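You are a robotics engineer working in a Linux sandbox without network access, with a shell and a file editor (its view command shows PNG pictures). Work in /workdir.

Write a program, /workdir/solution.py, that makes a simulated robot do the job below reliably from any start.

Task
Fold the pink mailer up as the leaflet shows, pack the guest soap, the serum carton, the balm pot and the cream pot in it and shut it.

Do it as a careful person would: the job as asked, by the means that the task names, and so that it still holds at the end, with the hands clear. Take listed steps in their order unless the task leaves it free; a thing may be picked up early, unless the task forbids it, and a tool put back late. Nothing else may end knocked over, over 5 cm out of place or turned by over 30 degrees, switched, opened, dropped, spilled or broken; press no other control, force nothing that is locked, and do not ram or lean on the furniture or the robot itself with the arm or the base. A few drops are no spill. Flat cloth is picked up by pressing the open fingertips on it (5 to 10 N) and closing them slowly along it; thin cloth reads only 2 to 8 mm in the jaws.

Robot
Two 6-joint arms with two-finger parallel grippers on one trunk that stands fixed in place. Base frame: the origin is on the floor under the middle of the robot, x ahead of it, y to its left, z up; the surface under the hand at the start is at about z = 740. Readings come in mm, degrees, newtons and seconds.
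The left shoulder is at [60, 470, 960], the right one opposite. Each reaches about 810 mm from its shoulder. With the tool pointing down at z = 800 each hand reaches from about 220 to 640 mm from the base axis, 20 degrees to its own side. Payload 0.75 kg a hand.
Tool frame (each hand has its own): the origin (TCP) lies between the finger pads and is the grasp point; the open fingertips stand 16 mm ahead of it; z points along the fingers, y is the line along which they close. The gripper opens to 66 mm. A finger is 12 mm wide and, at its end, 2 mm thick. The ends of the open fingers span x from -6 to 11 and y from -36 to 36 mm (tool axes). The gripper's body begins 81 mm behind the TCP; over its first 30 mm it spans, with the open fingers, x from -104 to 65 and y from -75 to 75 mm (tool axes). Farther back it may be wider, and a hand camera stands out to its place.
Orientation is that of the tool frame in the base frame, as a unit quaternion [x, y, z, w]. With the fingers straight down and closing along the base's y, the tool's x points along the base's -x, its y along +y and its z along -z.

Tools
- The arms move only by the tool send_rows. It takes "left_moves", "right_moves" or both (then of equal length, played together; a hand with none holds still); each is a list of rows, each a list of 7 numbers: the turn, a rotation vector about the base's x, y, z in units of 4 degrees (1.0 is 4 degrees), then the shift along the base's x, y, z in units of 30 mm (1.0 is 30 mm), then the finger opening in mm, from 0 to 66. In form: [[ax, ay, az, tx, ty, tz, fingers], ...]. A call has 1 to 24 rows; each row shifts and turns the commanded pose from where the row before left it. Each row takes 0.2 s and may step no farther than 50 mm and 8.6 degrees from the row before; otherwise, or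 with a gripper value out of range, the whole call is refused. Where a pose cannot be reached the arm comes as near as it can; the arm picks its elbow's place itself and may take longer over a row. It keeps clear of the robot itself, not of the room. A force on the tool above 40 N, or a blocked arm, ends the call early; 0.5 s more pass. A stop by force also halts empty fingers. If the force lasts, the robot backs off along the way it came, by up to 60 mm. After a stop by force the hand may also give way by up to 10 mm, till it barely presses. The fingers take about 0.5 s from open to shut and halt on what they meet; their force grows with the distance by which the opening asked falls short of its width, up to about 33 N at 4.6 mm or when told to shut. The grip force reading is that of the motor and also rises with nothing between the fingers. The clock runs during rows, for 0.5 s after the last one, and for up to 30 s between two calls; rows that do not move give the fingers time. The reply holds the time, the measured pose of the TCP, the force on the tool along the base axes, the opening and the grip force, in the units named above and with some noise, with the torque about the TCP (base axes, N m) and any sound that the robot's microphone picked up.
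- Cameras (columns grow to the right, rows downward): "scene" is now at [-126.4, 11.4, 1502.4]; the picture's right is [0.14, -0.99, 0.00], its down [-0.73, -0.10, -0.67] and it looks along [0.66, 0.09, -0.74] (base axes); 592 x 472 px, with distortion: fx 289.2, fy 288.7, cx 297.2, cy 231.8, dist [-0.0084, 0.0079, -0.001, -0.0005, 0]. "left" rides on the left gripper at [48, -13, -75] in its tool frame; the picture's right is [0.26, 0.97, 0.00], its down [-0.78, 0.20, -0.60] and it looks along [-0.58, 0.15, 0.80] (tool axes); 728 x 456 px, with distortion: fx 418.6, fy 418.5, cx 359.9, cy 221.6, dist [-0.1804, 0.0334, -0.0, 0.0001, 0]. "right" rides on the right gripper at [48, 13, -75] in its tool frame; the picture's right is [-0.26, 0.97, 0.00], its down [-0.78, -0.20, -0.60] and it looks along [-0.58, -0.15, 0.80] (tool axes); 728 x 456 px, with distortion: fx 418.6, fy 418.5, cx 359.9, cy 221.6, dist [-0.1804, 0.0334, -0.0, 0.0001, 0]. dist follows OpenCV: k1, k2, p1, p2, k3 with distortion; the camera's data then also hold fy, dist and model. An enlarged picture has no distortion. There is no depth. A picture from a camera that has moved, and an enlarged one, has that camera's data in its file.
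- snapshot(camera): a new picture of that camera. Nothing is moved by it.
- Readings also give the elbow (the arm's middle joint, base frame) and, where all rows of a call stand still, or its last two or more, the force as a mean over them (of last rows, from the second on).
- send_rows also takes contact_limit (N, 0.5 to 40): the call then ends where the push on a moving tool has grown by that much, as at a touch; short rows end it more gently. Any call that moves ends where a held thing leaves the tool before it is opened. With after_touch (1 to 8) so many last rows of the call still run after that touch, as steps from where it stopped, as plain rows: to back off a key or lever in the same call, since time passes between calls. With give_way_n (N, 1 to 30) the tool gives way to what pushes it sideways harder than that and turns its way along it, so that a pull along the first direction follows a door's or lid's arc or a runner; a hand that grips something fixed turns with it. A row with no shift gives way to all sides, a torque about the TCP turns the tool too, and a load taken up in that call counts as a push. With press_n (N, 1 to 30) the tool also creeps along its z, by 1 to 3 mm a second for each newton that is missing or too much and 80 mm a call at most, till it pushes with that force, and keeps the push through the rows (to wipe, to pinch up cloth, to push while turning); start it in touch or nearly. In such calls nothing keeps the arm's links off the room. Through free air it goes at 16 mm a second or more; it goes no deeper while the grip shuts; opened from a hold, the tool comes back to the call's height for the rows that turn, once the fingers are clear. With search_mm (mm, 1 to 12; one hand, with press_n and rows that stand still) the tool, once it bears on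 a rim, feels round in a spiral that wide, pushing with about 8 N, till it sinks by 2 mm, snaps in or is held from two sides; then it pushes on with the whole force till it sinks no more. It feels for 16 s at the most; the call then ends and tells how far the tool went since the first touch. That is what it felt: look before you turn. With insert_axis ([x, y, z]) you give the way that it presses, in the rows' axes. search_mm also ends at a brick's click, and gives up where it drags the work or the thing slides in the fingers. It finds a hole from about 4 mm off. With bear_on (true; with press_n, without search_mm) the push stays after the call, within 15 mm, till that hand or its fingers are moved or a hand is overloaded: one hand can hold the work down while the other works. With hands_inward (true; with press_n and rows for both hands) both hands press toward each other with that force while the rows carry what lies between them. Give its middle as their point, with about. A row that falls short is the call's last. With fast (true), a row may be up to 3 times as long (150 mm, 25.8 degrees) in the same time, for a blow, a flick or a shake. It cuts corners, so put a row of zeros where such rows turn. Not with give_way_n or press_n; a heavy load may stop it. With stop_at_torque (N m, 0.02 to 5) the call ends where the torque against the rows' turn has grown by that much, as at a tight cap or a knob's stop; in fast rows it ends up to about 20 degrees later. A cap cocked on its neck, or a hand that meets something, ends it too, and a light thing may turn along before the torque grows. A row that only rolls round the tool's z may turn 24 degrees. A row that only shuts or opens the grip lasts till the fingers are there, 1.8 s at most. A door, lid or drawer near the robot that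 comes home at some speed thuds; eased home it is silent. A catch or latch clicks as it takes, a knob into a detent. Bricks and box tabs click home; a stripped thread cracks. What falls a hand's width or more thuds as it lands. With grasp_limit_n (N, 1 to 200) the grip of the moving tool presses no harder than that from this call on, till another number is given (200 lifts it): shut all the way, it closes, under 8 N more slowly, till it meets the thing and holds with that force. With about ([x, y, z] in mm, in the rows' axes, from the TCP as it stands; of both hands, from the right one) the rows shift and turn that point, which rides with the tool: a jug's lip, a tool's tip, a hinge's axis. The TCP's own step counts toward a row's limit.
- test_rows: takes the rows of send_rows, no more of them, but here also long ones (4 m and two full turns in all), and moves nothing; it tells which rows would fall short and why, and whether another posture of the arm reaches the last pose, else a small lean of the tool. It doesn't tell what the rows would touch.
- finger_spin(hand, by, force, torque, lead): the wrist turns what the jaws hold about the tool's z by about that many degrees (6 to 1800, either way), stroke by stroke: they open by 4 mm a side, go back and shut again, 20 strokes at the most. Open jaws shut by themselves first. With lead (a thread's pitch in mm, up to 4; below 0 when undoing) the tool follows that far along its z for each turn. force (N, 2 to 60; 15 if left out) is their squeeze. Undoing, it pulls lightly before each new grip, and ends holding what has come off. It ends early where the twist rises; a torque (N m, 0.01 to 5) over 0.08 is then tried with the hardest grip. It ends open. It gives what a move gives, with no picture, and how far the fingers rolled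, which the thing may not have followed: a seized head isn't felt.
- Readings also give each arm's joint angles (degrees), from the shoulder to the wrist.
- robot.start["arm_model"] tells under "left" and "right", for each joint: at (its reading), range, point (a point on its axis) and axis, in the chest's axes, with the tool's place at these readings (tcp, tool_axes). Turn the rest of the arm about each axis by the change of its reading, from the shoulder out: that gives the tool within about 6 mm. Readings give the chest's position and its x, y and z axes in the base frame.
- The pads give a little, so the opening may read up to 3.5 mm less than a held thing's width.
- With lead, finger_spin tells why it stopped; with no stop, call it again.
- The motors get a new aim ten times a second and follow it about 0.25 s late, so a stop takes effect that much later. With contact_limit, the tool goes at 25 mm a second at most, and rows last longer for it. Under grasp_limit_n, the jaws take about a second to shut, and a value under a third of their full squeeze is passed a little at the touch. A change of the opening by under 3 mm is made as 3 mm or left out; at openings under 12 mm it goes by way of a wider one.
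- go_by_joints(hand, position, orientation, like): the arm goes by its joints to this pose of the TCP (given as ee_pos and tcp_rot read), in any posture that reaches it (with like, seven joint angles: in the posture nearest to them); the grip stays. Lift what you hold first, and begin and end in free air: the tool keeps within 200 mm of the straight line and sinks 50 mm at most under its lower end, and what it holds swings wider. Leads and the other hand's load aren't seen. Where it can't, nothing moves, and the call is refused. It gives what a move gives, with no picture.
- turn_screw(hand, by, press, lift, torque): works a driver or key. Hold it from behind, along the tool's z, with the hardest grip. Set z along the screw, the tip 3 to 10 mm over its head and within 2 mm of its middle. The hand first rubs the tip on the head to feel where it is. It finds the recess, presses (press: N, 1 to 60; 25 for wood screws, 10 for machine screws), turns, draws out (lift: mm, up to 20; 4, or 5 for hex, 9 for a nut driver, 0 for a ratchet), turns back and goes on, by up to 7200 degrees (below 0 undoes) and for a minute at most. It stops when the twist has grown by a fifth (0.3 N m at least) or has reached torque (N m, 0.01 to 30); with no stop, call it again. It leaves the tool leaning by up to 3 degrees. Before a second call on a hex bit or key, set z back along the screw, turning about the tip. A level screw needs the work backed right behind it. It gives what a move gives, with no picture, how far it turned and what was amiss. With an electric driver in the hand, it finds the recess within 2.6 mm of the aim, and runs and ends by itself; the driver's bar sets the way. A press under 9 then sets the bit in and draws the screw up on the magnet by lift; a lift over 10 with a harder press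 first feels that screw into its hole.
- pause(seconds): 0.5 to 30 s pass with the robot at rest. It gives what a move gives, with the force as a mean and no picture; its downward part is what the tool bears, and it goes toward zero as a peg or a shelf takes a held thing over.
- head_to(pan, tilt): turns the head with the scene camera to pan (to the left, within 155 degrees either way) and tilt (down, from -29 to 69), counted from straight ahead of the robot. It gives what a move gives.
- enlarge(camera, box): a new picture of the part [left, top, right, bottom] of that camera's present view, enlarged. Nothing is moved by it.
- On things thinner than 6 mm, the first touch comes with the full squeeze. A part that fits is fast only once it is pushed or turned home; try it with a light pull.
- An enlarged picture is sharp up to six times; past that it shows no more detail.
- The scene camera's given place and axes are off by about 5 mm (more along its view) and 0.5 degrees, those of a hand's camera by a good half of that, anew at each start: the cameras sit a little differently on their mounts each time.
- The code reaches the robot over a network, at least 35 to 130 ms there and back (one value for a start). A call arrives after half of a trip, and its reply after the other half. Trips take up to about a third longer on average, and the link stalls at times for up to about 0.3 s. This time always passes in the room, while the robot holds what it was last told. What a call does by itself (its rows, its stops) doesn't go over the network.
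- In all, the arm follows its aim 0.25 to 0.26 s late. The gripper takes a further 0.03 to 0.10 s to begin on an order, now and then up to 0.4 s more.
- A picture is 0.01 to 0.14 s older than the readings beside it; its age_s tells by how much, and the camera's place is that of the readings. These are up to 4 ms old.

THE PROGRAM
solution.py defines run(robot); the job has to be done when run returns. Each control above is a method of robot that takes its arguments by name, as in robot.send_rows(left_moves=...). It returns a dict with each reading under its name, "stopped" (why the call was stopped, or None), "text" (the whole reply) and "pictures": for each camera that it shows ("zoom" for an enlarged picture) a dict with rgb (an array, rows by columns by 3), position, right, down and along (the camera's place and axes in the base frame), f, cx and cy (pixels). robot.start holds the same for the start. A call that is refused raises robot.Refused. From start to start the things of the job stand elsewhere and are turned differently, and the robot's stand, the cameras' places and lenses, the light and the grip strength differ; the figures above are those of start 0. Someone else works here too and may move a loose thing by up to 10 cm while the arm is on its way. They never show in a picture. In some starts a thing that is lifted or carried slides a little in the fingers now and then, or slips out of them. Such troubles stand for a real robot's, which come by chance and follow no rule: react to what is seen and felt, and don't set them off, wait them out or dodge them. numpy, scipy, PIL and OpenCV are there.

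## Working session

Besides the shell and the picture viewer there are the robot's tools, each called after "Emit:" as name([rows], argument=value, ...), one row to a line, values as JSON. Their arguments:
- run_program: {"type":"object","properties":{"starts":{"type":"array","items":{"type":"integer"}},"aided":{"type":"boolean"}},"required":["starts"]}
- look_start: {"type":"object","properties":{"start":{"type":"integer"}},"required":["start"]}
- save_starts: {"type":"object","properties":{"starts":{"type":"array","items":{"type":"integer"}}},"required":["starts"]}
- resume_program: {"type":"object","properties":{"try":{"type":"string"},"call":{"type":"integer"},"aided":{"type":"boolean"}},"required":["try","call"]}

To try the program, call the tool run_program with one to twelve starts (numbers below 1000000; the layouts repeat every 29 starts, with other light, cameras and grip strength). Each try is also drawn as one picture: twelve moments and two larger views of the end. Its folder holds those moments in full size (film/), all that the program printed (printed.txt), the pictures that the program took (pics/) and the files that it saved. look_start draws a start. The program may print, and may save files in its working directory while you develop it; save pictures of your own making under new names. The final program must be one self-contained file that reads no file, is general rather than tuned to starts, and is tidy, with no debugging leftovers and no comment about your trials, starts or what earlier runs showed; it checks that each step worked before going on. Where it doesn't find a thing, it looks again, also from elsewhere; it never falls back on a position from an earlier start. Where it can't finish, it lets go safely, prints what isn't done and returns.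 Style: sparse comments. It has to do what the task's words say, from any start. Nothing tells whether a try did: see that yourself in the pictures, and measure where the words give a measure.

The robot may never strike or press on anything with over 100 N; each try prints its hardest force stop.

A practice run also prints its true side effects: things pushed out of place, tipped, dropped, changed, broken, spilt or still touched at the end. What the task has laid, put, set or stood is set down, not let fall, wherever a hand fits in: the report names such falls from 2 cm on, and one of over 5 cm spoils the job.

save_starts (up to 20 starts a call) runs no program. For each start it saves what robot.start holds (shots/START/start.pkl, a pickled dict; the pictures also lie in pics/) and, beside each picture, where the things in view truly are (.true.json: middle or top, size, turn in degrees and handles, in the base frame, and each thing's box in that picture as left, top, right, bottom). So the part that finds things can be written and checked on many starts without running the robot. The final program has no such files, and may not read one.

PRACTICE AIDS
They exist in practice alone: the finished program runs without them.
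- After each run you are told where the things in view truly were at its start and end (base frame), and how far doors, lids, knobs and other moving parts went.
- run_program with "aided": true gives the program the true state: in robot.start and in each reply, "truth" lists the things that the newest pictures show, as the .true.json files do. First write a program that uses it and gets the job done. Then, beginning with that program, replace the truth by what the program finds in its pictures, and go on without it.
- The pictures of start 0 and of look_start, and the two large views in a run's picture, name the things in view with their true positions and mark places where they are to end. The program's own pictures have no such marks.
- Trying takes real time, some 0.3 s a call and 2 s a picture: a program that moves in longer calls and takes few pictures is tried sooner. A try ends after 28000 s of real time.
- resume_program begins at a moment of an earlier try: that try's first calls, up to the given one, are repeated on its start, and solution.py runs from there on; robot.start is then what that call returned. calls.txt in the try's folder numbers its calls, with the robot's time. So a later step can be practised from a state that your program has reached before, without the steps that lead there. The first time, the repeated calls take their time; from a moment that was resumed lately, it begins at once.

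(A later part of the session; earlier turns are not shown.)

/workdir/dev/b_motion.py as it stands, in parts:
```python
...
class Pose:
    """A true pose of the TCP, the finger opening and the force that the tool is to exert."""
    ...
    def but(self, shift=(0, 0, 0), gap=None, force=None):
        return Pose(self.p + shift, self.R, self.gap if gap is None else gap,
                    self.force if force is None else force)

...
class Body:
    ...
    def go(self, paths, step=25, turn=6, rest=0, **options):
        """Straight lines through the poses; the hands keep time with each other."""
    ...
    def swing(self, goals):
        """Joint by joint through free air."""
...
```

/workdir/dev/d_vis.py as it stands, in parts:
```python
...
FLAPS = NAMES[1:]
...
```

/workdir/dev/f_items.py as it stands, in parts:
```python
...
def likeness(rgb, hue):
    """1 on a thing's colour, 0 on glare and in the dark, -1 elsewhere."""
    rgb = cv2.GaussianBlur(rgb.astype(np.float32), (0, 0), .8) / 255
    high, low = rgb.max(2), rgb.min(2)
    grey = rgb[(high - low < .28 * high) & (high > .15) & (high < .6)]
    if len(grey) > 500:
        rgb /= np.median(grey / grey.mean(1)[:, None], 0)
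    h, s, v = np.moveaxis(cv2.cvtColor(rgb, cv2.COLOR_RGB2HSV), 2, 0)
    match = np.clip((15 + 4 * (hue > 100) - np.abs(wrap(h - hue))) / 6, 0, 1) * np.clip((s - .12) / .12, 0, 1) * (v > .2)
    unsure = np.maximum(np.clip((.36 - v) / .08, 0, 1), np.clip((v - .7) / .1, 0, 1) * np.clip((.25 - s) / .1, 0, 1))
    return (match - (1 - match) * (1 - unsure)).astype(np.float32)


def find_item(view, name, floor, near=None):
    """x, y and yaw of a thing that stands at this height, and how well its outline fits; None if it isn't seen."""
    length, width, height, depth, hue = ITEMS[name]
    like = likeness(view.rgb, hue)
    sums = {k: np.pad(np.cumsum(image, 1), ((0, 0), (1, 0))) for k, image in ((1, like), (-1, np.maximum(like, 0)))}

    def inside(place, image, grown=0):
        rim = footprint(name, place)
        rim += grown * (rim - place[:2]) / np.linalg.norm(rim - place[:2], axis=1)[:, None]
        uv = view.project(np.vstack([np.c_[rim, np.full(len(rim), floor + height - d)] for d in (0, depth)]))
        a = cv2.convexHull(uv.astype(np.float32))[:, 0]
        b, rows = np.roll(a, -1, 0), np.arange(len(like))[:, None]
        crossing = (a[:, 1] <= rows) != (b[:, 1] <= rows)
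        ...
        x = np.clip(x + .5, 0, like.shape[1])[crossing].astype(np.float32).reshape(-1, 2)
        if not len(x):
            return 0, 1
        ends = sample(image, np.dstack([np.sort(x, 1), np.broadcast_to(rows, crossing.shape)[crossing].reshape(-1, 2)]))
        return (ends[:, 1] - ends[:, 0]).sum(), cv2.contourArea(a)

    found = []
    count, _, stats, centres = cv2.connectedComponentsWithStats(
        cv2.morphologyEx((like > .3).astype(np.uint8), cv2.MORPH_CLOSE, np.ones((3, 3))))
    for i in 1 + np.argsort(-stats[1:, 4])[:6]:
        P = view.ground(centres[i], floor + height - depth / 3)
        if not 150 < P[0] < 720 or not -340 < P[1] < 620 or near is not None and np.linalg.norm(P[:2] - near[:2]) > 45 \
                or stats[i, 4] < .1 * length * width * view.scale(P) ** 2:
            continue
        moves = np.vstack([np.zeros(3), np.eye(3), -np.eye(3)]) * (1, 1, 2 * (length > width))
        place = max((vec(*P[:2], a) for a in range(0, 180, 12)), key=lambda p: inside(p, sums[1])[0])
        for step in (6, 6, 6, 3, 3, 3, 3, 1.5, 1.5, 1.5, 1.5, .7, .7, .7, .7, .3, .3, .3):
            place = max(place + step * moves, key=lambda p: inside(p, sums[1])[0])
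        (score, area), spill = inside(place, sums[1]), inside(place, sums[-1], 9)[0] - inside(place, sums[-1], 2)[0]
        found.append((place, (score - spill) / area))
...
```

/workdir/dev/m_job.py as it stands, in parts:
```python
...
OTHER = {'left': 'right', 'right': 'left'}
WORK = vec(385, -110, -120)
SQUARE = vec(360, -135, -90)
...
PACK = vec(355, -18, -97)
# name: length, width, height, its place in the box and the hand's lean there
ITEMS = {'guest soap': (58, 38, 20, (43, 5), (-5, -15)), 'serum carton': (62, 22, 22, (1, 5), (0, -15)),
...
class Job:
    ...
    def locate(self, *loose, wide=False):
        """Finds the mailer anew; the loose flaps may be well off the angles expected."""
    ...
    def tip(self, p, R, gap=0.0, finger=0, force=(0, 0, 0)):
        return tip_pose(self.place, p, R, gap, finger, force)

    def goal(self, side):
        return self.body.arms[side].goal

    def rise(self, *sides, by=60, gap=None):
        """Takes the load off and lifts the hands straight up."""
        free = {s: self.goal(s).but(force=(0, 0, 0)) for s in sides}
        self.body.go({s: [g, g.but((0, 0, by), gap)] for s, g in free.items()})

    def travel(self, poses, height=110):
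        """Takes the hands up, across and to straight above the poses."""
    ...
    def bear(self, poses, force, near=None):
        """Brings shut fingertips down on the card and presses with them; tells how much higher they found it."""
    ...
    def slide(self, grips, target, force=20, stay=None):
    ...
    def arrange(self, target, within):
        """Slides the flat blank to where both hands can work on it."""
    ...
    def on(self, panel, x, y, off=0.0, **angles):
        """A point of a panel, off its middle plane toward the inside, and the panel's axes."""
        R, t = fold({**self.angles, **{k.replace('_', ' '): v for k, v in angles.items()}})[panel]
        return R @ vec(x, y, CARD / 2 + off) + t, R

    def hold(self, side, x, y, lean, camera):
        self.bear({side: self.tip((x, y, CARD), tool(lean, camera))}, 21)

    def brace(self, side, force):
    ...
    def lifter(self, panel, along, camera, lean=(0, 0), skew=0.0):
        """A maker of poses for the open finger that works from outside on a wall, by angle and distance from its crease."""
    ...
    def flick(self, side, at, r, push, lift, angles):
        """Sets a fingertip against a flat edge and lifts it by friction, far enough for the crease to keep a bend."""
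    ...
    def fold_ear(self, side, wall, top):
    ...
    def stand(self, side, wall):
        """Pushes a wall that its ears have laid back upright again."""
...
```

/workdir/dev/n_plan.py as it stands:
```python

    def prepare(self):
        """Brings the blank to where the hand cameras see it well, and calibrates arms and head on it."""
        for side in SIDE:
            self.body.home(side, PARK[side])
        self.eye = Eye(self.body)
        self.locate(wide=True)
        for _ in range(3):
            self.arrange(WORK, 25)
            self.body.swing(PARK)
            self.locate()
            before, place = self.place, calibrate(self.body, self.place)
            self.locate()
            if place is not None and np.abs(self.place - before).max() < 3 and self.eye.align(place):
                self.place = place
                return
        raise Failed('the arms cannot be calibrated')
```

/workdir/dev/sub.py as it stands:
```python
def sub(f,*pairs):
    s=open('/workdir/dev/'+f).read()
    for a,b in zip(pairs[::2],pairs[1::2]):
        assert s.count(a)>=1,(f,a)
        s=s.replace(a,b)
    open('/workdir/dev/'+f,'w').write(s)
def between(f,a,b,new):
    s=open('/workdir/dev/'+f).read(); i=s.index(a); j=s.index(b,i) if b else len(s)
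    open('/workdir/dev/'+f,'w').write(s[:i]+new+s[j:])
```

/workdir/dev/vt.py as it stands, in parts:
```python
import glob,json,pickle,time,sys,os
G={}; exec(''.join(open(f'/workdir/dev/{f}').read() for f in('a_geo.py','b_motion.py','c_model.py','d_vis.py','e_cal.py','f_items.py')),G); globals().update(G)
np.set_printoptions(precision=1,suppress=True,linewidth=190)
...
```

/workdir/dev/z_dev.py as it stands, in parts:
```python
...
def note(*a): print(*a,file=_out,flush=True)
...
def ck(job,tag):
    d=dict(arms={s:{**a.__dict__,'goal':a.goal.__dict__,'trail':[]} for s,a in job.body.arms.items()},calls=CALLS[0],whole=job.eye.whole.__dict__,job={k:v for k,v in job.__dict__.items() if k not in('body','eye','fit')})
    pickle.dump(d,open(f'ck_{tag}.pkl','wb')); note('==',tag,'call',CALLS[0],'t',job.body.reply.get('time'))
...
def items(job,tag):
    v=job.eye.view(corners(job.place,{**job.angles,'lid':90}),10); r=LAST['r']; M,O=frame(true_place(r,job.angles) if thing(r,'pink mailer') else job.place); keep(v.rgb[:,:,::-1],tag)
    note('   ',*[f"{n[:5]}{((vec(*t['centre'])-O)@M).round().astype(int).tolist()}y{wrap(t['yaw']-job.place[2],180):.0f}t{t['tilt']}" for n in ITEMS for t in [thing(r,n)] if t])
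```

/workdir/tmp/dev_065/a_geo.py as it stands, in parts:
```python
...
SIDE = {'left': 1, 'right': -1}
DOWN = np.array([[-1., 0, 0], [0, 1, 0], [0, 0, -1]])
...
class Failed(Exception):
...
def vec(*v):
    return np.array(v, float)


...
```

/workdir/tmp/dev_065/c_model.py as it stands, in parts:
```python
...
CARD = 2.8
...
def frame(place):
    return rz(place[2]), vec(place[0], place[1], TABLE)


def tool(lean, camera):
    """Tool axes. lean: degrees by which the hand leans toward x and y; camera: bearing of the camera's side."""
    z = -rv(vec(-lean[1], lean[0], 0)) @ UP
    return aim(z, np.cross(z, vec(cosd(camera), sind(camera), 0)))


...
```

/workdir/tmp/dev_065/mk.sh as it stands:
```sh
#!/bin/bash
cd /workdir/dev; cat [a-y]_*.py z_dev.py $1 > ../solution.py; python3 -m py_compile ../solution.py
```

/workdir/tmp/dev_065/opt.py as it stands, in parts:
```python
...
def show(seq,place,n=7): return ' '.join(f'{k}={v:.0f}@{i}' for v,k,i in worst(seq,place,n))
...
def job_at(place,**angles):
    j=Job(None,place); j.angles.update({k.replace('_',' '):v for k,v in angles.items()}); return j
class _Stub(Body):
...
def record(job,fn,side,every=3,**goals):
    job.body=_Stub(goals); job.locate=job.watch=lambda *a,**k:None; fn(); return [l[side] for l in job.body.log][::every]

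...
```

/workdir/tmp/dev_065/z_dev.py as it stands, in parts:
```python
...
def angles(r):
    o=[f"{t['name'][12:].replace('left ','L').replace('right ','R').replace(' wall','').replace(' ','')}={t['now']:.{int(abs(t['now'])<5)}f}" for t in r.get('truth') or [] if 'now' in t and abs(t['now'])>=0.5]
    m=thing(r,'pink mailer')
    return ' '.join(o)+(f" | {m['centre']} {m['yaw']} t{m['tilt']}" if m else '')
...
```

View /workdir/tmp/m.png

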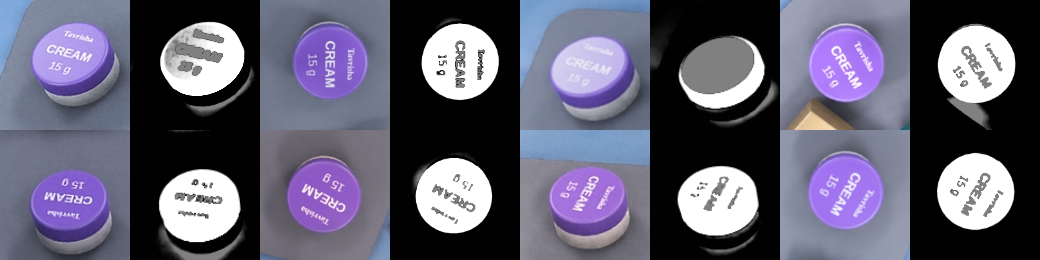

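```bash
cd /workdir/dev && python3 - <<'E'
from sub import *
sub('f_items.py','''    unsure = np.maximum(np.clip((.36 - v) / .08, 0, 1), np.clip((v - .7) / .1, 0, 1) * np.clip((.25 - s) / .1, 0, 1))
    return (match - (1 - match) * (1 - unsure)).astype(np.float32)''','''    dark, glare = np.clip((.36 - v) / .08, 0, 1), np.clip((v - .7) / .1, 0, 1) * np.clip((.25 - s) / .1, 0, 1)
    return (match - (1 - match) * (1 - dark - 1.3 * glare)).astype(np.float32)''',"(like > .3)","(like > .5)","np.maximum(like, 0)","np.maximum(like - .3, 0)",
'"""1 on a thing\'s colour, 0 on glare and in the dark, -1 elsewhere."""','"""1 on a thing\'s colour, about 0 on glare and in the dark, -1 elsewhere."""','P[0] < 720','P[0] < 660')
between('m_job.py','# name: length, width, height, its place','HOLD =','''# name: its place in the box and the hand's lean there
SLOTS = {'guest soap': ((43, 5), (-5, -15)), 'serum carton': ((1, 5), (0, -15)),
         'balm pot': ((-42, 26), (5, -25)), 'cream pot': ((-42, -19), (5, -8))}
''')
sub('m_job.py',"        self.bear({side: self.tip((x, y, CARD), tool(lean, camera))}, 21)\n","        found = self.bear({side: self.tip((x, y, CARD), tool(lean, camera))}, 21)\n        note('   found', found[side][2].round(1))\n        self.locate()\n")
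E
cat >> n_plan.py <<'E'

    def insist(self, what, done, attempt, tries=4):
        for n in range(tries):
            if done():
                return
            attempt(n)
        if not done():
            raise Failed(what)

    def expect(self, angles, *loose):
        self.angles.update(angles)
        self.locate(*angles, *loose)

    def raise_walls(self):
        body = self.body

        def flick_back(n):
            self.flick('right', self.lifter('back', 97, 0, skew=.35), 157.5, 7, 1.8, (1, 3, 6, 10, 14, 19, 24, 29))
            self.expect({'back': 3}, 'lid')

        def flick_front(n):
            self.flick('left', self.lifter('front', -22, 0), 57.8, 12, 4.8, (2, 4, 8, 12, 17, 23, 30))
            self.expect({'front': 8})

        def fold_front(n):
            self.fold_front(163)
            self.expect({'front': 87, 'left front ear': -34, 'right front ear': -34})

        def fold_back(n):
            self.fold_back(157)
            self.expect({'back': 85, 'lid': 1, 'left back ear': -22, 'right back ear': -22})

        self.arrange(WORK, 7)
        self.hold('left', -30, -5, (-12, -26), 243)
        self.insist('the back wall does not lift', lambda: self.on('tuck', 0, 275)[0][2] > 8, flick_back)
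        self.rise('left', by=80)
        body.swing({'left': Pose((330, 100, 900), DOWN, 62)})
        self.hold('right', -4, 12, (30, 14), 200)
        self.insist('the front wall does not lift', lambda: self.angles['front'] > 5, flick_front)
        self.insist('the front wall does not stand', lambda: self.angles['front'] > 70, fold_front, 1)
        self.rise('right', by=100)
        ck(self, 'front')
        self.hold('left', -142, -15, (-36, -10), 190)
        self.insist('the back wall does not stand', lambda: self.angles['back'] > 70, fold_back, 1)
        self.rise('left')
        body.go({'right': self.goal('right').but(frame(self.place)[0] @ vec(260, 0, 30))})
        self.locate('front', 'back')
        ck(self, 'walls')

    def turn_ears_in(self):
        body = self.body
        self.travel({'right': self.tip((215, 0, 100), tool((8, -4), 35))})
        self.slide({'left': (-128, -5, tool((-10, -16), 135)), 'right': (135, -8, tool((8, -6), 35))}, SQUARE)
        body.go({s: self.goal(s).but((0, 60 * k, 0)) for s, k in SIDE.items()})
        self.locate()
        for side, hold in (('left', (40, 4, (9, -17), 85)), ('right', (-30, -3, (-28, -13), 90))):
            self.hold(OTHER[side], *hold)
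            for wall in ('back', 'front'):
                self.fold_ear(side, wall, 163)
                self.expect({'%s %s ear' % (side, wall): 85, wall: 68})
            if side == 'left':
                self.rise('right', by=90)
                body.go({'right': self.goal('right').but((0, -150, 0))})
        for wall in ('front', 'back'):
            self.stand('right', wall)
            self.expect({wall: 88})
        self.rise('left', by=90)
        body.go({'left': self.goal('left').but((0, 130, 0))})
        self.locate(*[name for name in FLAPS if 'ear' in name], 'front', 'back')
        ck(self, 'ears')
E
cat > e2.py <<'E'
def run(robot):
    job=Job(Body(robot)); job.prepare(); ck(job,'cal')
    try: job.raise_walls(); job.turn_ears_in()
    except Failed as e: note('FAILED',e)
E
./mk.sh e2.py
```

```text
(no output)
```

Emit:
run_program(starts=[0,1,10,13,26,8], aided=true)

```text
start 0: the program ran to its end; ended at 359 s after 194 calls; force stops 0; side effects: none; picture: runs/067_start0/film.png
truly, at the start (base frame, mm): pink mailer middle [331.0, -65.0, 741.0], turned -112.0 degrees; guest soap middle [237.0, 336.0, 758.0], turned -89.0 degrees; pink mailer inside top [334.0, -66.0, 743.0], turned -112.0 degrees; serum carton middle [330.0, 244.0, 759.0], turned -98.0 degrees; balm pot middle [234.0, 243.0, 757.0], turned -83.0 degrees; cream pot middle [333.0, 334.0, 759.0], turned -105.0 degrees; sample board middle [282.0, 289.0, 744.0], turned -93.0 degrees; pink mailer front wall middle [251.0, -33.0, 741.0], turned to 0.0 degrees (shut 90.0, open 0.0); mailer leaflet middle [586.0, 305.0, 873.0], turned -83.0 degrees; pink mailer left front ear middle [295.0, 73.0, 741.0], turned to -0.0 degrees (shut 90.0, open 0.0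); pink mailer left outer wall middle [376.0, 49.0, 741.0], turned to -0.0 degrees (shut 90.0, open 0.0); pink mailer right front ear middle [210.0, -141.0, 741.0], turned to -0.0 degrees (shut 90.0, open 0.0); pink mailer left wall top middle [388.0, 79.0, 741.0], turned to 0.0 degrees (shut 90.0, open 0.0); pink mailer back wall middle [410.0, -97.0, 741.0], turned to -0.0 degrees (shut 90.0, open 0.0); pink mailer right outer wall middle [285.0, -179.0, 741.0], turned to -0.0 degrees (shut 90.0, open 0.0); pink mailer left back ear middle [451.0, 11.0, 741.0], turned to 0.0 degrees (shut 90.0, open 0.0)
truly, at the end (base frame, mm): pink mailer middle [365.0, -140.0, 741.0], turned -96.0 degrees; guest soap middle [237.0, 336.0, 758.0], turned -89.0 degrees; pink mailer inside top [369.0, -140.0, 743.0], turned -96.0 degrees; serum carton middle [330.0, 244.0, 759.0], turned -98.0 degrees; balm pot middle [234.0, 243.0, 757.0], turned -83.0 degrees; cream pot middle [333.0, 334.0, 759.0], turned -105.0 degrees; pink mailer left lid wing middle [437.0, -44.0, 855.0], turned to 0.1 degrees (shut 90.0, open 0.0); pink mailer right lid wing middle [415.0, -249.0, 855.0], turned to 1.3 degrees (shut 90.0, open 0.0); pink mailer left wall top middle [382.0, 14.0, 742.0], turned to 0.4 degrees (shut 90.0, open 0.0); pink mailer left inner wall middle [385.0, 46.0, 742.0], turned to 0.0 degrees (shut 90.0, open 0.0); pink mailer left front ear middle [343.0, -45.0, 770.0], turned to 86.4 degrees (shut 90.0, open 0.0); pink mailer left back ear middle [410.0, -46.0, 770.0], turned to 70.3 degrees (shut 90.0, open 0.0); pink mailer left outer wall middle [378.0, -18.0, 742.0], turned to 0.0 degrees (shut 90.0, open 0.0); pink mailer right back ear middle [389.0, -237.0, 771.0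], turned to 80.7 degrees (shut 90.0, open 0.0); pink mailer right inner wall middle [346.0, -325.0, 742.0], turned to -0.0 degrees (shut 90.0, open 0.0); pink mailer right wall top middle [349.0, -294.0, 742.0], turned to 0.6 degrees (shut 90.0, open 0.0)
truly, parts that move: pink mailer front wall turns from 90 (shut) to 0 (open) degrees: 0 at the start, 0 to 158.9 on the way, 88.7 at the end; pink mailer left front ear turns from 90 (shut) to 0 (open) degrees: -0 at the start, -70.9 to 172 on the way, 86.4 at the end; pink mailer left outer wall turns from 90 (shut) to 0 (open) degrees: -0 at the start, -0.1 to 0.2 on the way, 0 at the end; pink mailer right front ear turns from 90 (shut) to 0 (open) degrees: -0 at the start, -70.9 to 161 on the way, 84.7 at the end; pink mailer left wall top turns from 90 (shut) to 0 (open) degrees: 0 at the start, 0 to 0.4 on the way, 0.4 at the end; pink mailer back wall turns from 90 (shut) to 0 (open) degrees: -0 at the start, -0 to 152.9 on the way, 86.8 at the end; pink mailer right outer wall turns from 90 (shut) to 0 (open) degrees: -0 at the start, -0.1 to 0.2 on the way, 0 at the end; pink mailer left back ear turns from 90 (shut) to 0 (open) degrees: 0 at the start, -40.6 to 138.7 on the way, 70.3 at the end

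start 1: the program ran to its end; ended at 399 s after 228 calls; force stops 0; side effects: none; picture: runs/067_start1/film.png
truly, at the start (base frame, mm): pink mailer middle [284.0, -92.0, 741.0], turned -72.0 degrees; guest soap middle [330.0, 366.0, 758.0], turned -91.0 degrees; pink mailer inside top [288.0, -91.0, 743.0], turned -72.0 degrees; serum carton middle [420.0, 271.0, 759.0], turned -100.0 degrees; balm pot middle [324.0, 273.0, 757.0], turned -85.0 degrees; cream pot middle [426.0, 361.0, 759.0], turned -107.0 degrees; pink mailer left outer wall middle [246.0, 24.0, 741.0], turned to -0.0 degrees (shut 90.0, open 0.0); pink mailer left back ear middle [328.0, 43.0, 741.0], turned to 0.0 degrees (shut 90.0, open 0.0); pink mailer left wall top middle [236.0, 55.0, 741.0], turned to 0.0 degrees (shut 90.0, open 0.0); pink mailer left inner wall middle [226.0, 85.0, 741.0], turned to 0.0 degrees (shut 90.0, open 0.0); pink mailer back wall middle [365.0, -65.0, 741.0], turned to -0.0 degrees (shut 90.0, open 0.0); pink mailer left lid wing middle [414.0, 59.0, 741.0], turned to 0.0 degrees (shut 90.0, open 0.0); pink mailer front wall middle [203.0, -118.0, 741.0], turned to 0.0 degrees (shut 90.0, open 0.0); pink mailer lid middle [445.0, -39.0, 741.0], turned to -0.0 degrees (shut 90.0, open 0.0); pink mailer right back ear middle [399.0, -175.0, 741.0], turned to 0.0 degrees (shut 90.0, open 0.0); pink mailer right outer wall middle [322.0, -208.0, 741.0], turned to -0.0 degrees (shut 90.0, open 0.0)
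truly, at the end (base frame, mm): pink mailer middle [369.0, -141.0, 741.0], turned -93.0 degrees; guest soap middle [330.0, 366.0, 758.0], turned -91.0 degrees; pink mailer inside top [373.0, -141.0, 743.0], turned -93.0 degrees; serum carton middle [420.0, 271.0, 759.0], turned -100.0 degrees; balm pot middle [324.0, 273.0, 757.0], turned -85.0 degrees; cream pot middle [426.0, 361.0, 759.0], turned -107.0 degrees; pink mailer left lid wing middle [425.0, -43.0, 856.0], turned to 28.7 degrees (shut 90.0, open 0.0); pink mailer right lid wing middle [424.0, -247.0, 855.0], turned to 1.2 degrees (shut 90.0, open 0.0); pink mailer left wall top middle [377.0, 13.0, 742.0], turned to 1.0 degrees (shut 90.0, open 0.0); pink mailer left inner wall middle [379.0, 45.0, 743.0], turned to 1.1 degrees (shut 90.0, open 0.0); pink mailer left front ear middle [341.0, -50.0, 770.0], turned to 89.7 degrees (shut 90.0, open 0.0); pink mailer left back ear middle [420.0, -32.0, 770.0], turned to 30.8 degrees (shut 90.0, open 0.0); pink mailer left outer wall middle [375.0, -19.0, 742.0], turned to 0.0 degrees (shut 90.0, open 0.0); pink mailer right back ear middle [398.0, -238.0, 770.0], turned to 78.2 degrees (shut 90.0, open 0.0); pink mailer right inner wall middle [359.0, -328.0, 742.0], turned to 0.0 degrees (shut 90.0, open 0.0); pink mailer right wall top middle [361.0, -296.0, 742.0], turned to 0.6 degrees (shut 90.0, open 0.0)
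truly, parts that move: pink mailer left outer wall turns from 90 (shut) to 0 (open) degrees: -0 at the start, -0.1 to 0.3 on the way, 0 at the end; pink mailer left back ear turns from 90 (shut) to 0 (open) degrees: 0 at the start, -43.6 to 57.8 on the way, 30.8 at the end; pink mailer left wall top turns from 90 (shut) to 0 (open) degrees: 0 at the start, 0 to 1.3 on the way, 1 at the end; pink mailer left inner wall turns from 90 (shut) to 0 (open) degrees: 0 at the start, 0 to 1.1 on the way, 1.1 at the end; pink mailer back wall turns from 90 (shut) to 0 (open) degrees: -0 at the start, -0 to 153.8 on the way, 87.1 at the end; pink mailer left lid wing turns from 90 (shut) to 0 (open) degrees: 0 at the start, 0 to 60.8 on the way, 28.7 at the end; pink mailer front wall turns from 90 (shut) to 0 (open) degrees: 0 at the start, 0 to 158.9 on the way, 88.1 at the end; pink mailer lid turns from 90 (shut) to 0 (open) degrees: -0 at the start, -2.1 to 14.1 on the way, 1.3 at the end

start 10: the program ran to its end; ended at 408 s after 236 calls; force stops 0; side effects: none; picture: runs/067_start10/film.png
truly, at the start (base frame, mm): pink mailer middle [440.0, -250.0, 741.0], turned -117.0 degrees; guest soap middle [552.0, 170.0, 758.0], turned 97.0 degrees; pink mailer inside top [443.0, -251.0, 743.0], turned -117.0 degrees; serum carton middle [450.0, 252.0, 759.0], turned 88.0 degrees; balm pot middle [545.0, 263.0, 757.0], turned 103.0 degrees; cream pot middle [456.0, 162.0, 759.0], turned 81.0 degrees; pink mailer front wall middle [364.0, -212.0, 741.0], turned to 0.0 degrees (shut 90.0, open 0.0); sample board middle [502.0, 212.0, 744.0], turned 93.0 degrees; pink mailer left front ear middle [416.0, -109.0, 741.0], turned to -0.0 degrees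 (shut 90.0, open 0.0); pink mailer left outer wall middle [495.0, -140.0, 741.0], turned to -0.0 degrees (shut 90.0, open 0.0); pink mailer back wall middle [516.0, -288.0, 741.0], turned to -0.0 degrees (shut 90.0, open 0.0); pink mailer left wall top middle [509.0, -111.0, 741.0], turned to 0.0 degrees (shut 90.0, open 0.0); pink mailer right front ear middle [313.0, -315.0, 741.0], turned to -0.0 degrees (shut 90.0, open 0.0); pink mailer right outer wall middle [385.0, -359.0, 741.0], turned to -0.0 degrees (shut 90.0, open 0.0); pink mailer left back ear middle [566.0, -185.0, 741.0], turned to 0.0 degrees (shut 90.0, open 0.0); pink mailer left inner wall middle [523.0, -83.0, 741.0], turned to 0.0 degrees (shut 90.0, open 0.0)
truly, at the end (base frame, mm): pink mailer middle [365.0, -142.0, 741.0], turned -94.0 degrees; pink mailer inside top [369.0, -142.0, 743.0], turned -94.0 degrees; serum carton middle [450.0, 252.0, 759.0], turned 88.0 degrees; cream pot middle [456.0, 162.0, 759.0], turned 81.0 degrees; pink mailer left lid wing middle [424.0, -46.0, 856.0], turned to 31.5 degrees (shut 90.0, open 0.0); pink mailer left wall top middle [376.0, 13.0, 742.0], turned to 1.0 degrees (shut 90.0, open 0.0); pink mailer left inner wall middle [378.0, 44.0, 742.0], turned to 0.4 degrees (shut 90.0, open 0.0); pink mailer right lid wing middle [420.0, -249.0, 855.0], turned to 1.3 degrees (shut 90.0, open 0.0); pink mailer left front ear middle [338.0, -49.0, 770.0], turned to 89.0 degrees (shut 90.0, open 0.0); pink mailer left back ear middle [418.0, -34.0, 770.0], turned to 30.8 degrees (shut 90.0, open 0.0); pink mailer left outer wall middle [373.0, -20.0, 742.0], turned to 0.1 degrees (shut 90.0, open 0.0); pink mailer right back ear middle [392.0, -239.0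, 771.0], turned to 78.2 degrees (shut 90.0, open 0.0); pink mailer right inner wall middle [352.0, -328.0, 742.0], turned to -0.0 degrees (shut 90.0, open 0.0); pink mailer right wall top middle [354.0, -296.0, 742.0], turned to 0.8 degrees (shut 90.0, open 0.0); pink mailer lid middle [428.0, -146.0, 854.0], turned to 1.4 degrees (shut 90.0, open 0.0); pink mailer front wall middle [307.0, -138.0, 770.0], turned to 87.2 degrees (shut 90.0, open 0.0)
truly, parts that move: pink mailer front wall turns from 90 (shut) to 0 (open) degrees: 0 at the start, 0 to 158.5 on the way, 87.2 at the end; pink mailer left front ear turns from 90 (shut) to 0 (open) degrees: -0 at the start, -68.7 to 172 on the way, 89 at the end; pink mailer left outer wall turns from 90 (shut) to 0 (open) degrees: -0 at the start, -0.1 to 0.3 on the way, 0.1 at the end; pink mailer back wall turns from 90 (shut) to 0 (open) degrees: -0 at the start, -0 to 152.4 on the way, 85.9 at the end; pink mailer left wall top turns from 90 (shut) to 0 (open) degrees: 0 at the start, 0 to 1.3 on the way, 1 at the end; pink mailer right front ear turns from 90 (shut) to 0 (open) degrees: -0 at the start, -68.7 to 156.8 on the way, 81.1 at the end; pink mailer right outer wall turns from 90 (shut) to 0 (open) degrees: -0 at the start, -0.1 to 0.8 on the way, 0.3 at the end; pink mailer left back ear turns from 90 (shut) to 0 (open) degrees: 0 at the start, -38.8 to 57.6 on the way, 30.8 at the end

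start 13: the program ran to its end; ended at 374 s after 220 calls; force stops 0; side effects: none; picture: runs/067_start13/film.png
truly, at the start (base frame, mm): pink mailer middle [333.0, -95.0, 741.0], turned -110.0 degrees; guest soap middle [337.0, 444.0, 758.0], turned -153.0 degrees; pink mailer inside top [337.0, -96.0, 743.0], turned -110.0 degrees; serum carton middle [296.0, 319.0, 759.0], turned -162.0 degrees; balm pot middle [252.0, 405.0, 757.0], turned -147.0 degrees; cream pot middle [378.0, 357.0, 759.0], turned -169.0 degrees; pink mailer left front ear middle [294.0, 42.0, 741.0], turned to -0.0 degrees (shut 90.0, open 0.0); pink mailer left outer wall middle [375.0, 20.0, 741.0], turned to -0.0 degrees (shut 90.0, open 0.0); pink mailer left wall top middle [387.0, 51.0, 741.0], turned to 0.0 degrees (shut 90.0, open 0.0); pink mailer front wall middle [253.0, -65.0, 741.0], turned to 0.0 degrees (shut 90.0, open 0.0); pink mailer left inner wall middle [397.0, 80.0, 741.0], turned to 0.0 degrees (shut 90.0, open 0.0); sample board middle [315.0, 382.0, 744.0], turned -157.0 degrees; pink mailer left back ear middle [452.0, -16.0, 741.0], turned to 0.0 degrees (shut 90.0, open 0.0); mailer leaflet middle [592.0, 295.0, 873.0], turned -90.0 degrees; pink mailer back wall middle [414.0, -124.0, 741.0], turned to -0.0 degrees (shut 90.0, open 0.0); pink mailer right front ear middle [215.0, -174.0, 741.0], turned to -0.0 degrees (shut 90.0, open 0.0)
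truly, at the end (base frame, mm): pink mailer middle [363.0, -140.0, 741.0], turned -92.0 degrees; guest soap middle [337.0, 444.0, 758.0], turned -153.0 degrees; pink mailer inside top [367.0, -140.0, 743.0], turned -92.0 degrees; serum carton middle [296.0, 319.0, 759.0], turned -162.0 degrees; balm pot middle [252.0, 405.0, 757.0], turned -147.0 degrees; cream pot middle [378.0, 357.0, 759.0], turned -169.0 degrees; pink mailer left lid wing middle [421.0, -41.0, 856.0], turned to 28.6 degrees (shut 90.0, open 0.0); pink mailer left wall top middle [368.0, 15.0, 742.0], turned to 1.1 degrees (shut 90.0, open 0.0); pink mailer left inner wall middle [369.0, 47.0, 743.0], turned to 0.9 degrees (shut 90.0, open 0.0); pink mailer left front ear middle [334.0, -48.0, 770.0], turned to 88.9 degrees (shut 90.0, open 0.0); pink mailer right lid wing middle [424.0, -245.0, 855.0], turned to 1.4 degrees (shut 90.0, open 0.0); pink mailer left back ear middle [414.0, -30.0, 770.0], turned to 28.9 degrees (shut 90.0, open 0.0); pink mailer left outer wall middle [367.0, -17.0, 742.0], turned to 0.1 degrees (shut 90.0, open 0.0); pink mailer right back ear middle [395.0, -236.0, 771.0], turned to 77.4 degrees (shut 90.0, open 0.0); pink mailer right inner wall middle [358.0, -326.0, 742.0], turned to 0.0 degrees (shut 90.0, open 0.0); pink mailer lid middle [428.0, -142.0, 854.0], turned to 1.4 degrees (shut 90.0, open 0.0)
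truly, parts that move: pink mailer left front ear turns from 90 (shut) to 0 (open) degrees: -0 at the start, -70 to 172 on the way, 88.9 at the end; pink mailer left outer wall turns from 90 (shut) to 0 (open) degrees: -0 at the start, -0.1 to 0.2 on the way, 0.1 at the end; pink mailer left wall top turns from 90 (shut) to 0 (open) degrees: 0 at the start, 0 to 1.3 on the way, 1.1 at the end; pink mailer front wall turns from 90 (shut) to 0 (open) degrees: 0 at the start, 0 to 158.6 on the way, 87.5 at the end; pink mailer left inner wall turns from 90 (shut) to 0 (open) degrees: 0 at the start, 0 to 1 on the way, 0.9 at the end; pink mailer left back ear turns from 90 (shut) to 0 (open) degrees: 0 at the start, -35.1 to 55.3 on the way, 28.9 at the end; pink mailer back wall turns from 90 (shut) to 0 (open) degrees: -0 at the start, -0 to 151.5 on the way, 85.2 at the end; pink mailer right front ear turns from 90 (shut) to 0 (open) degrees: -0 at the start, -70 to 157.1 on the way, 80.3 at the end

start 26: the program ran to its end; ended at 393 s after 235 calls; force stops 0; side effects: none; picture: runs/067_start26/film.png
truly, at the start (base frame, mm): pink mailer middle [401.0, -234.0, 741.0], turned -93.0 degrees; guest soap middle [536.0, 275.0, 758.0], turned 180.0 degrees; pink mailer inside top [405.0, -234.0, 743.0], turned -93.0 degrees; serum carton middle [442.0, 183.0, 759.0], turned 171.0 degrees; balm pot middle [443.0, 279.0, 757.0], turned -174.0 degrees; cream pot middle [532.0, 179.0, 759.0], turned 164.0 degrees; sample board middle [487.0, 230.0, 744.0], turned 176.0 degrees; pink mailer left front ear middle [324.0, -114.0, 741.0], turned to -0.0 degrees (shut 90.0, open 0.0); pink mailer front wall middle [316.0, -229.0, 741.0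], turned to 0.0 degrees (shut 90.0, open 0.0); pink mailer left outer wall middle [409.0, -111.0, 741.0], turned to -0.0 degrees (shut 90.0, open 0.0); pink mailer left wall top middle [411.0, -79.0, 741.0], turned to 0.0 degrees (shut 90.0, open 0.0); pink mailer left inner wall middle [412.0, -47.0, 741.0], turned to 0.0 degrees (shut 90.0, open 0.0); pink mailer left back ear middle [492.0, -124.0, 741.0], turned to 0.0 degrees (shut 90.0, open 0.0); pink mailer back wall middle [487.0, -239.0, 741.0], turned to -0.0 degrees (shut 90.0, open 0.0); pink mailer right front ear middle [311.0, -343.0, 741.0], turned to -0.0 degrees (shut 90.0, open 0.0); pink mailer right outer wall middle [394.0, -356.0, 741.0], turned to -0.0 degrees (shut 90.0, open 0.0)
truly, at the end (base frame, mm): pink mailer middle [364.0, -142.0, 741.0], turned -93.0 degrees; guest soap middle [536.0, 275.0, 758.0], turned 180.0 degrees; pink mailer inside top [368.0, -142.0, 743.0], turned -93.0 degrees; serum carton middle [442.0, 183.0, 759.0], turned 171.0 degrees; balm pot middle [443.0, 279.0, 757.0], turned -174.0 degrees; cream pot middle [532.0, 179.0, 759.0], turned 164.0 degrees; pink mailer left lid wing middle [423.0, -44.0, 856.0], turned to 28.2 degrees (shut 90.0, open 0.0); pink mailer left wall top middle [372.0, 12.0, 742.0], turned to 1.0 degrees (shut 90.0, open 0.0); pink mailer left inner wall middle [374.0, 44.0, 742.0], turned to 0.4 degrees (shut 90.0, open 0.0); pink mailer left front ear middle [336.0, -50.0, 770.0], turned to 88.8 degrees (shut 90.0, open 0.0); pink mailer right lid wing middle [422.0, -249.0, 855.0], turned to 1.3 degrees (shut 90.0, open 0.0); pink mailer left back ear middle [416.0, -33.0, 770.0], turned to 29.3 degrees (shut 90.0, open 0.0);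 pink mailer left outer wall middle [370.0, -20.0, 742.0], turned to 0.1 degrees (shut 90.0, open 0.0); pink mailer right back ear middle [393.0, -239.0, 771.0], turned to 77.6 degrees (shut 90.0, open 0.0); pink mailer right inner wall middle [354.0, -329.0, 742.0], turned to 0.0 degrees (shut 90.0, open 0.0); pink mailer right wall top middle [356.0, -297.0, 742.0], turned to 0.6 degrees (shut 90.0, open 0.0)
truly, parts that move: pink mailer left front ear turns from 90 (shut) to 0 (open) degrees: -0 at the start, -70.5 to 172 on the way, 88.8 at the end; pink mailer front wall turns from 90 (shut) to 0 (open) degrees: 0 at the start, 0 to 158.8 on the way, 87.7 at the end; pink mailer left outer wall turns from 90 (shut) to 0 (open) degrees: -0 at the start, -0.1 to 0.2 on the way, 0.1 at the end; pink mailer left wall top turns from 90 (shut) to 0 (open) degrees: 0 at the start, 0 to 1.2 on the way, 1 at the end; pink mailer left inner wall turns from 90 (shut) to 0 (open) degrees: 0 at the start, 0 to 0.4 on the way, 0.4 at the end; pink mailer left back ear turns from 90 (shut) to 0 (open) degrees: 0 at the start, -37.9 to 56.9 on the way, 29.3 at the end; pink mailer back wall turns from 90 (shut) to 0 (open) degrees: -0 at the start, -0 to 152.2 on the way, 85.6 at the end; pink mailer right front ear turns from 90 (shut) to 0 (open) degrees: -0 at the start, -70.5 to 161 on the way, 82.7 at the end

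start 8: the program ran to its end; ended at 392 s after 224 calls; force stops 0; side effects: none; picture: runs/067_start8/film.png
truly, at the start (base frame, mm): pink mailer middle [256.0, -89.0, 741.0], turned -73.0 degrees; guest soap middle [362.0, 343.0, 758.0], turned 150.0 degrees; pink mailer inside top [260.0, -88.0, 743.0], turned -73.0 degrees; serum carton middle [235.0, 309.0, 759.0], turned 141.0 degrees; balm pot middle [283.0, 392.0, 757.0], turned 156.0 degrees; cream pot middle [311.0, 261.0, 759.0], turned 134.0 degrees; pink mailer left back ear middle [303.0, 46.0, 741.0], turned to 0.0 degrees (shut 90.0, open 0.0); pink mailer left outer wall middle [220.0, 28.0, 741.0], turned to -0.0 degrees (shut 90.0, open 0.0); pink mailer back wall middle [338.0, -64.0, 741.0], turned to -0.0 degrees (shut 90.0, open 0.0); pink mailer left wall top middle [211.0, 59.0, 741.0], turned to 0.0 degrees (shut 90.0, open 0.0); pink mailer left lid wing middle [389.0, 60.0, 741.0], turned to 0.0 degrees (shut 90.0, open 0.0); pink mailer left inner wall middle [201.0, 89.0, 741.0], turned to 0.0 degrees (shut 90.0, open 0.0); pink mailer lid middle [418.0, -39.0, 741.0], turned to -0.0 degrees (shut 90.0, open 0.0); pink mailer front wall middle [175.0, -114.0, 741.0], turned to 0.0 degrees (shut 90.0, open 0.0); pink mailer right back ear middle [371.0, -174.0, 741.0], turned to 0.0 degrees (shut 90.0, open 0.0); pink mailer tuck flap middle [495.0, -15.0, 741.0], turned to -0.0 degrees (shut 90.0, open 0.0)
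truly, at the end (base frame, mm): pink mailer middle [368.0, -137.0, 741.0], turned -95.0 degrees; guest soap middle [362.0, 343.0, 758.0], turned 150.0 degrees; pink mailer inside top [372.0, -137.0, 743.0], turned -95.0 degrees; serum carton middle [235.0, 309.0, 759.0], turned 141.0 degrees; balm pot middle [283.0, 392.0, 757.0], turned 156.0 degrees; cream pot middle [311.0, 261.0, 759.0], turned 134.0 degrees; pink mailer left lid wing middle [431.0, -41.0, 856.0], turned to 28.9 degrees (shut 90.0, open 0.0); pink mailer left inner wall middle [384.0, 49.0, 743.0], turned to 0.9 degrees (shut 90.0, open 0.0); pink mailer left wall top middle [382.0, 17.0, 742.0], turned to 1.0 degrees (shut 90.0, open 0.0); pink mailer right lid wing middle [423.0, -245.0, 855.0], turned to 1.3 degrees (shut 90.0, open 0.0); pink mailer left front ear middle [343.0, -44.0, 770.0], turned to 88.6 degrees (shut 90.0, open 0.0); pink mailer left back ear middle [423.0, -30.0, 770.0], turned to 31.3 degrees (shut 90.0, open 0.0); pink mailer left outer wall middle [379.0, -15.0, 742.0], turned to 0.0 degrees (shut 90.0, open 0.0); pink mailer right back ear middle [394.0, -234.0, 771.0], turned to 79.2 degrees (shut 90.0, open 0.0); pink mailer right inner wall middle [352.0, -323.0, 742.0], turned to 0.0 degrees (shut 90.0, open 0.0); pink mailer right wall top middle [355.0, -291.0, 742.0], turned to 0.4 degrees (shut 90.0, open 0.0)
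truly, parts that move: pink mailer left back ear turns from 90 (shut) to 0 (open) degrees: 0 at the start, -35.6 to 57.5 on the way, 31.3 at the end; pink mailer left outer wall turns from 90 (shut) to 0 (open) degrees: -0 at the start, -0.9 to 0.3 on the way, 0 at the end; pink mailer back wall turns from 90 (shut) to 0 (open) degrees: -0 at the start, -0 to 151.7 on the way, 85.5 at the end; pink mailer left wall top turns from 90 (shut) to 0 (open) degrees: 0 at the start, 0 to 1.3 on the way, 1 at the end; pink mailer left lid wing turns from 90 (shut) to 0 (open) degrees: 0 at the start, 0 to 59.1 on the way, 28.9 at the end; pink mailer left inner wall turns from 90 (shut) to 0 (open) degrees: 0 at the start, 0 to 0.9 on the way, 0.9 at the end; pink mailer lid turns from 90 (shut) to 0 (open) degrees: -0 at the start, -0.3 to 13.5 on the way, 1.4 at the end; pink mailer front wall turns from 90 (shut) to 0 (open) degrees: 0 at the start, 0 to 158.8 on the way, 87.6 at the end
```

```bash
cd /workdir; cat > dev/l.sh <<'E'
#!/bin/bash
# l.sh RUN "starts" [from-pattern] [to-pattern]
for s in $2; do echo "-- $s"; sed -n "/${3:-.}/,/${4:-^zzz}/p" /workdir/runs/$1_start$s/out.txt | sed "s/  */ /g; s/\[ /[/g; s/\. / /g; s/ *\]/]/g; s/-0 /0 /g; ${S:-}" | cut -c1-${W:-190}; done
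E
chmod +x dev/l.sh; dev/l.sh 067 "1" "== cal"; S='/^ /d' dev/l.sh 067 "13" "== cal"
```

```text
-- 1
== cal call 60 t 106.5
69 arrange [384 -111 -118] e[-1.7 1.2 -0] 230-2 
 found 3.5
77 hold [384 -111 -118] e[-1.8 1.1 -0] 197-2 l:m[0 0 0]F[3 7 21]g0
 flick hooked l:m[-1 0 0]F[0 -4 15]g0 r:m[-1 0 1]F[4 7 4]g63
87 expect [383 -110 -119] e[-1.7 0.9 -0.1] 268-2 bk=2/3 lid=1 l:m[-1 -1 0]F[1 3 24]g0
 found 0.9
95 hold [384 -109 -119] e[-1.6 0.9 -0] 260-3 r:m[-1 -1 0]F[-5 0 19]g0
 flick hooked l:m[0 1 2]F[-3 -17 0]g65 r:m[-1 -1 0]F[-2 12 19]g0
105 expect [384 -109 -119] e[-1.8 1 0] 215-1 fr=4/5 r:m[0 -1 0]F[-2 -2 15]g0
 flick hooked l:m[-1 1 1]F[1 -12 -1]g64 r:m[-1 -1 0]F[-1 12 22]g0
116 expect [384 -109 -119] e[-1.8 1.1 0] 198-1 fr=13/13 r:m[0 -1 0]F[0 -2 15]g0
129 expect [386 -111 -119] e[-1.5 1.1 -0.1] 2470 fr=88/88 LfrE=-34/-34 RfrE=-34/-34 r:m[0 0 0]F[-1 -2 16]g0
== front call 130 t 212.3
 found 4.7
137 hold [387 -113 -119] e[-1.4 0.9 0] 3140 l:m[2 3 0]F[2 8 19]g0
 fold_back 130 l:m[1 1 0]F[1 -1 20]g0 r:m[2 -5 -3]F[-1 1 2]g50
 fold_back slid l:m[1 1 0]F[1 -5 18]g0 r:m[-5 -21 5]F[4 0 10]g0
 fold_back top l:m[1 1 0]F[1 -3 16]g0 r:m[-5 -14 10]F[-1 7 29]g0
150 expect [378 -109 -122] e[-1.9 1.2 -0] 377-4 bk=86/87 lid=2/0 LbkE=-22/-22 RbkE=-22/-22 l:m[2 0 0]F[1 4 23]g0 r:m[0 1 -2]F[-4 3 -1]g50
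153 raise_walls [378 -109 -122] e[-2 1.1 0.1] 400-5 fr=86/86 bk=86 
== walls call 153 t 256.9
164 turn_ears_in [360 -135 -91] e[-2 1.2 -0] 391-3 
 found 0.6
171 hold [363 -134 -91] e[-1.4 0.5 -0] 306-2 r:m[1 1 0]F[-4 2 17]g0
 fold_ear top l:m[-27 35 0]F[-14 1 4]g0 r:m[17 10 0]F[7 7 23]g0
177 expect [365 -142 -94] e[-1.3 1 0.2] 283-4 bk=87/87 LbkE=31/31 Lwing=21/29 r:m[8 1 0]F[3 -1 22]g0
 fold_ear top l:m[6 -8 0]F[-5 0 0]g0 r:m[7 2 0]F[4 -5 22]g0
184 expect [365 -141 -94] e[-1.4 0.9 0.1] 266-3 fr=80/80 LfrE=90/90 Lwing=22/29 r:m[7 2 0]F[3 -1 29]g0
 found 0.0
194 hold [366 -139 -94] e[-1.8 1.3 0] 301-2 l:m[-1 -1 0]F[8 4 19]g0
 fold_ear top l:m[-1 -1 0]F[4 5 24]g0 r:m[2 1 0]F[1 -1 1]g0
202 expect [366 -139 -94] e[-1.5 1.1 -0.1] 302-1 bk=65/65 RbkE=78/78 l:m[-1 -1 0]F[1 0 20]g0 r:m[1 3 -1]F[0 3 -2]g0
 fold_ear top l:m[-1 -1 0]F[-2 -3 18]g0 r:m[-1 -5 -1]F[1 -1 2]g0
211 expect [366 -139 -94] e[-1.5 1.2 -0.1] 272-1 fr=70/70 RfrE=84/83 l:m[-1 -1 0]F[6 3 21]g0
 stand top l:m[-1 -1 0]F[3 3 20]g0 r:m[0 0 0]F[1 -4 1]g0
218 expect [366 -139 -94] e[-1.4 1 0] 263-1 fr=88/88 l:m[-1 -1 0]F[-3 -4 20]g0 r:m[-1 1 2]F[-1 0 -1]g0
 stand top l:m[-1 0 0]F[-5 -4 20]g0 r:m[0 3 2]F[0 5 1]g0
225 expect [367 -139 -93] e[-1.3 0.8 0.1] 286-1 bk=88/88 l:m[-1 0 0]F[-4 -2 19]g0
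228 turn_ears_in [367 -140 -93] e[-1.9 1.3 -0.1] 340-1 fr=88 bk=87 LfrE=90/90 LbkE=32/31 RfrE=83 RbkE=78/78 
== ears call 228 t 398.9
-- 13
== cal call 52 t 88.0
61 arrange [385 -111 -120] e[-6.5 -2.4 -0.1] 230-3 
70 hold [385 -109 -120] e[-6.5 -2.4 -0.2] 196-1 l:m[-1 0 0]F[4 10 19]g0
80 expect [383 -107 -120] e[-6.8 -2.7 -0.1] 266-2 bk=2/3 lid=1 l:m[-2 -1 0]F[1 5 22]g0
89 hold [383 -107 -120] e[-6.8 -2.7 -0] 263-2 r:m[0 0 0]F[-3 0 17]g0
99 expect [386 -110 -120] e[-6.4 -2.5 0] 215-1 fr=3/4 r:m[1 -1 0]F[5 -3 18]g0
110 expect [386 -110 -120] e[-6.2 -2.4 -0] 199-1 fr=10/11 r:m[1 -1 0]F[6 -1 19]g0
121 expect [388 -111 -121] e[-6.2 -2.6 -0.1] 2450 fr=87/87 LfrE=-34/-33 RfrE=-33/-33 r:m[1 0 0]F[4 -3 19]g0
== front call 122 t 190.9
128 hold [389 -110 -121] e[-6.4 -2.7 -0.1] 3110 l:m[0 1 0]F[2 6 18]g0
139 expect [378 -106 -124] e[-6.6 -2.4 -0.1] 361-7 bk=84/85 lid=1/0 LbkE=-16/-16 RbkE=-16/-16 l:m[0 -1 0]F[-1 4 22]g0 r:m[-2 0 -2]F[-4 2 -1]g50
142 raise_walls [378 -106 -124] e[-7.1 -2.5 -0.1] 387-4 fr=87/86 bk=84 
== walls call 142 t 231.4
155 turn_ears_in [355 -136 -91] e[-6.7 -2.9 -0.2] 386-1 
163 hold [355 -136 -91] e[-6.5 -2.9 -0.2] 296-2 r:m[1 0 0]F[-4 3 19]g0
169 expect [356 -143 -92] e[-6.4 -2.8 -0.1] 285-1 bk=85/85 LbkE=30/29 Lwing=29/29 r:m[7 1 0]F[3 -2 19]g0
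176 expect [356 -143 -92] e[-6.5 -2.7 -0.1] 257-2 fr=79/80 LfrE=90/90 r:m[7 1 0]F[0 1 19]g0
186 hold [356 -142 -92] e[-6.5 -2.3 -0.2] 305-2 l:m[0 1 0]F[5 1 23]g0
194 expect [357 -142 -92] e[-6.4 -2.6 -0.2] 2800 bk=63/62 RbkE=78/77 l:m[0 1 0]F[1 1 20]g0 r:m[1 1 -2]F[-1 1 -1]g0
203 expect [356 -142 -92] e[-6.3 -2.5 -0.3] 253-1 fr=69/69 RfrE=81/80 l:m[0 1 0]F[5 3 18]g0
210 expect [356 -142 -92] e[-6.4 -2.6 -0.3] 235-1 fr=88/88 l:m[0 1 0]F[-3 -2 21]g0 r:m[-2 1 -1]F[-2 1 -1]g0
217 expect [357 -142 -92] e[-6.4 -2.7 -0.2] 289-2 bk=86/85 l:m[0 1 0]F[0 1 18]g0
220 turn_ears_in [357 -142 -92] e[-6.7 -2.8 -0.3] 340-3 fr=87 bk=85 LfrE=89/89 LbkE=30/29 RfrE=80 RbkE=78/77 
== ears call 220 t 374.4
```

```bash
cd /workdir/dev && sed -i 's/; s\/-0 \/0 \/g//' l.sh; head -12 off.py | cut -c1-220; grep -h "fr=[0-9]/\|fr=1[0-9]/\| bk=[0-9]/" ../runs/067*/out.txt | grep -o " fr=[0-9/]*\| bk=[0-9/]*" | tr -d '\n'; echo; grep -h "fold_back top\|found" ../runs/067*/out.txt | sed 's/  */ /g; s/.*r:m/m/' | tr '\n' ' '; python3 - <<'E'
from sub import *
sub('opt.py',"j=Job(None,place);","j=Job(None); j.place=vec(*place);")
E
cat > t1.py <<'E'
from opt import *
for side in SIDE:
  for back in (87,65):
    j=job_at((361,-137,-92),front=87,back=back,left_front_ear=-34,right_front_ear=-34,left_back_ear=-22,right_back_ear=-22)
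    seq=[]; ag=j.against
    def spy(panel,x,y,R,force,*a,**k):
        p=ag(panel,x,y,R,force,*a,**k); seq.append(({side:p},{**j.angles,**k},[panel])); return p
    j.against=spy; record(j,lambda:j.fold_ear(side,'back',163),side)
    print(side,back,show(seq,j.place))
E
python3 t1.py
```

```text
# offline design checks
import glob
for f in sorted(glob.glob('/workdir/dev/[a-y]_*.py')): exec(open(f).read())
from scipy.spatial import cKDTree
np.set_printoptions(precision=1,suppress=True,linewidth=170)
def boxpts(x,y,z,st=7):
    g=[np.linspace(a,b,max(2,int(abs(b-a)/st)+1)) for a,b in (x,y,z)]
    P=np.stack(np.meshgrid(*g,indexing='ij'),-1); m=np.ones(P.shape[:3],bool); m[1:-1,1:-1,1:-1]=False
    return P[m]
def handpts(side,gap):
    parts={}
    F=[]
 bk=2/3 fr=8/9 bk=2/3 fr=4/5 fr=13/13 bk=2/3 fr=3/16 fr=10/22 bk=2/3 fr=3/4 fr=10/11 bk=2/3 fr=4/5 fr=5/13 fr=11/21 bk=2/3 fr=6/6
 found 3.8  found 0.8  found 4.4 m[ -5 -11 10]F[-1 9 28]g0  found 0.1  found 0.3  found 3.5  found 0.9  found 4.7 m[ -5 -14 10]F[-1 7 29]g0  found 0.6  found 0.0  found 3.0  found 0.9  found 4.1 m[ -5 -13 10]F[-2 8 25]g0  found 0.3  found -0.3  found 3.2  found 0.7  found 5.8 m[-5 -9 9]F[-5 8 26]g0  found -0.1  found -0.7  found 3.5  found 0.9  found 4.4 m[-4 -9 9]F[-4 11 25]g0  found 0.5  found 0.0  found 2.8  found 1.6  found 3.9 m[ -4 -10 9]F[-2 9 26]g0  found 0.8  found -0.7 Traceback (most recent call last):
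  File "/workdir/dev/t1.py", line 1, in <module>
    from opt import *
  File "/workdir/dev/opt.py", line 2, in <module>
    from off import *
  File "/workdir/dev/off.py", line 3, in <module>
    for f in sorted(glob.glob('/workdir/dev/[a-y]_*.py')): exec(open(f).read())
                                                           ~~~~^^^^^^^^^^^^^^^^
  File "<string>", line 2
    def prepare(self):
IndentationError: unexpected indent
```

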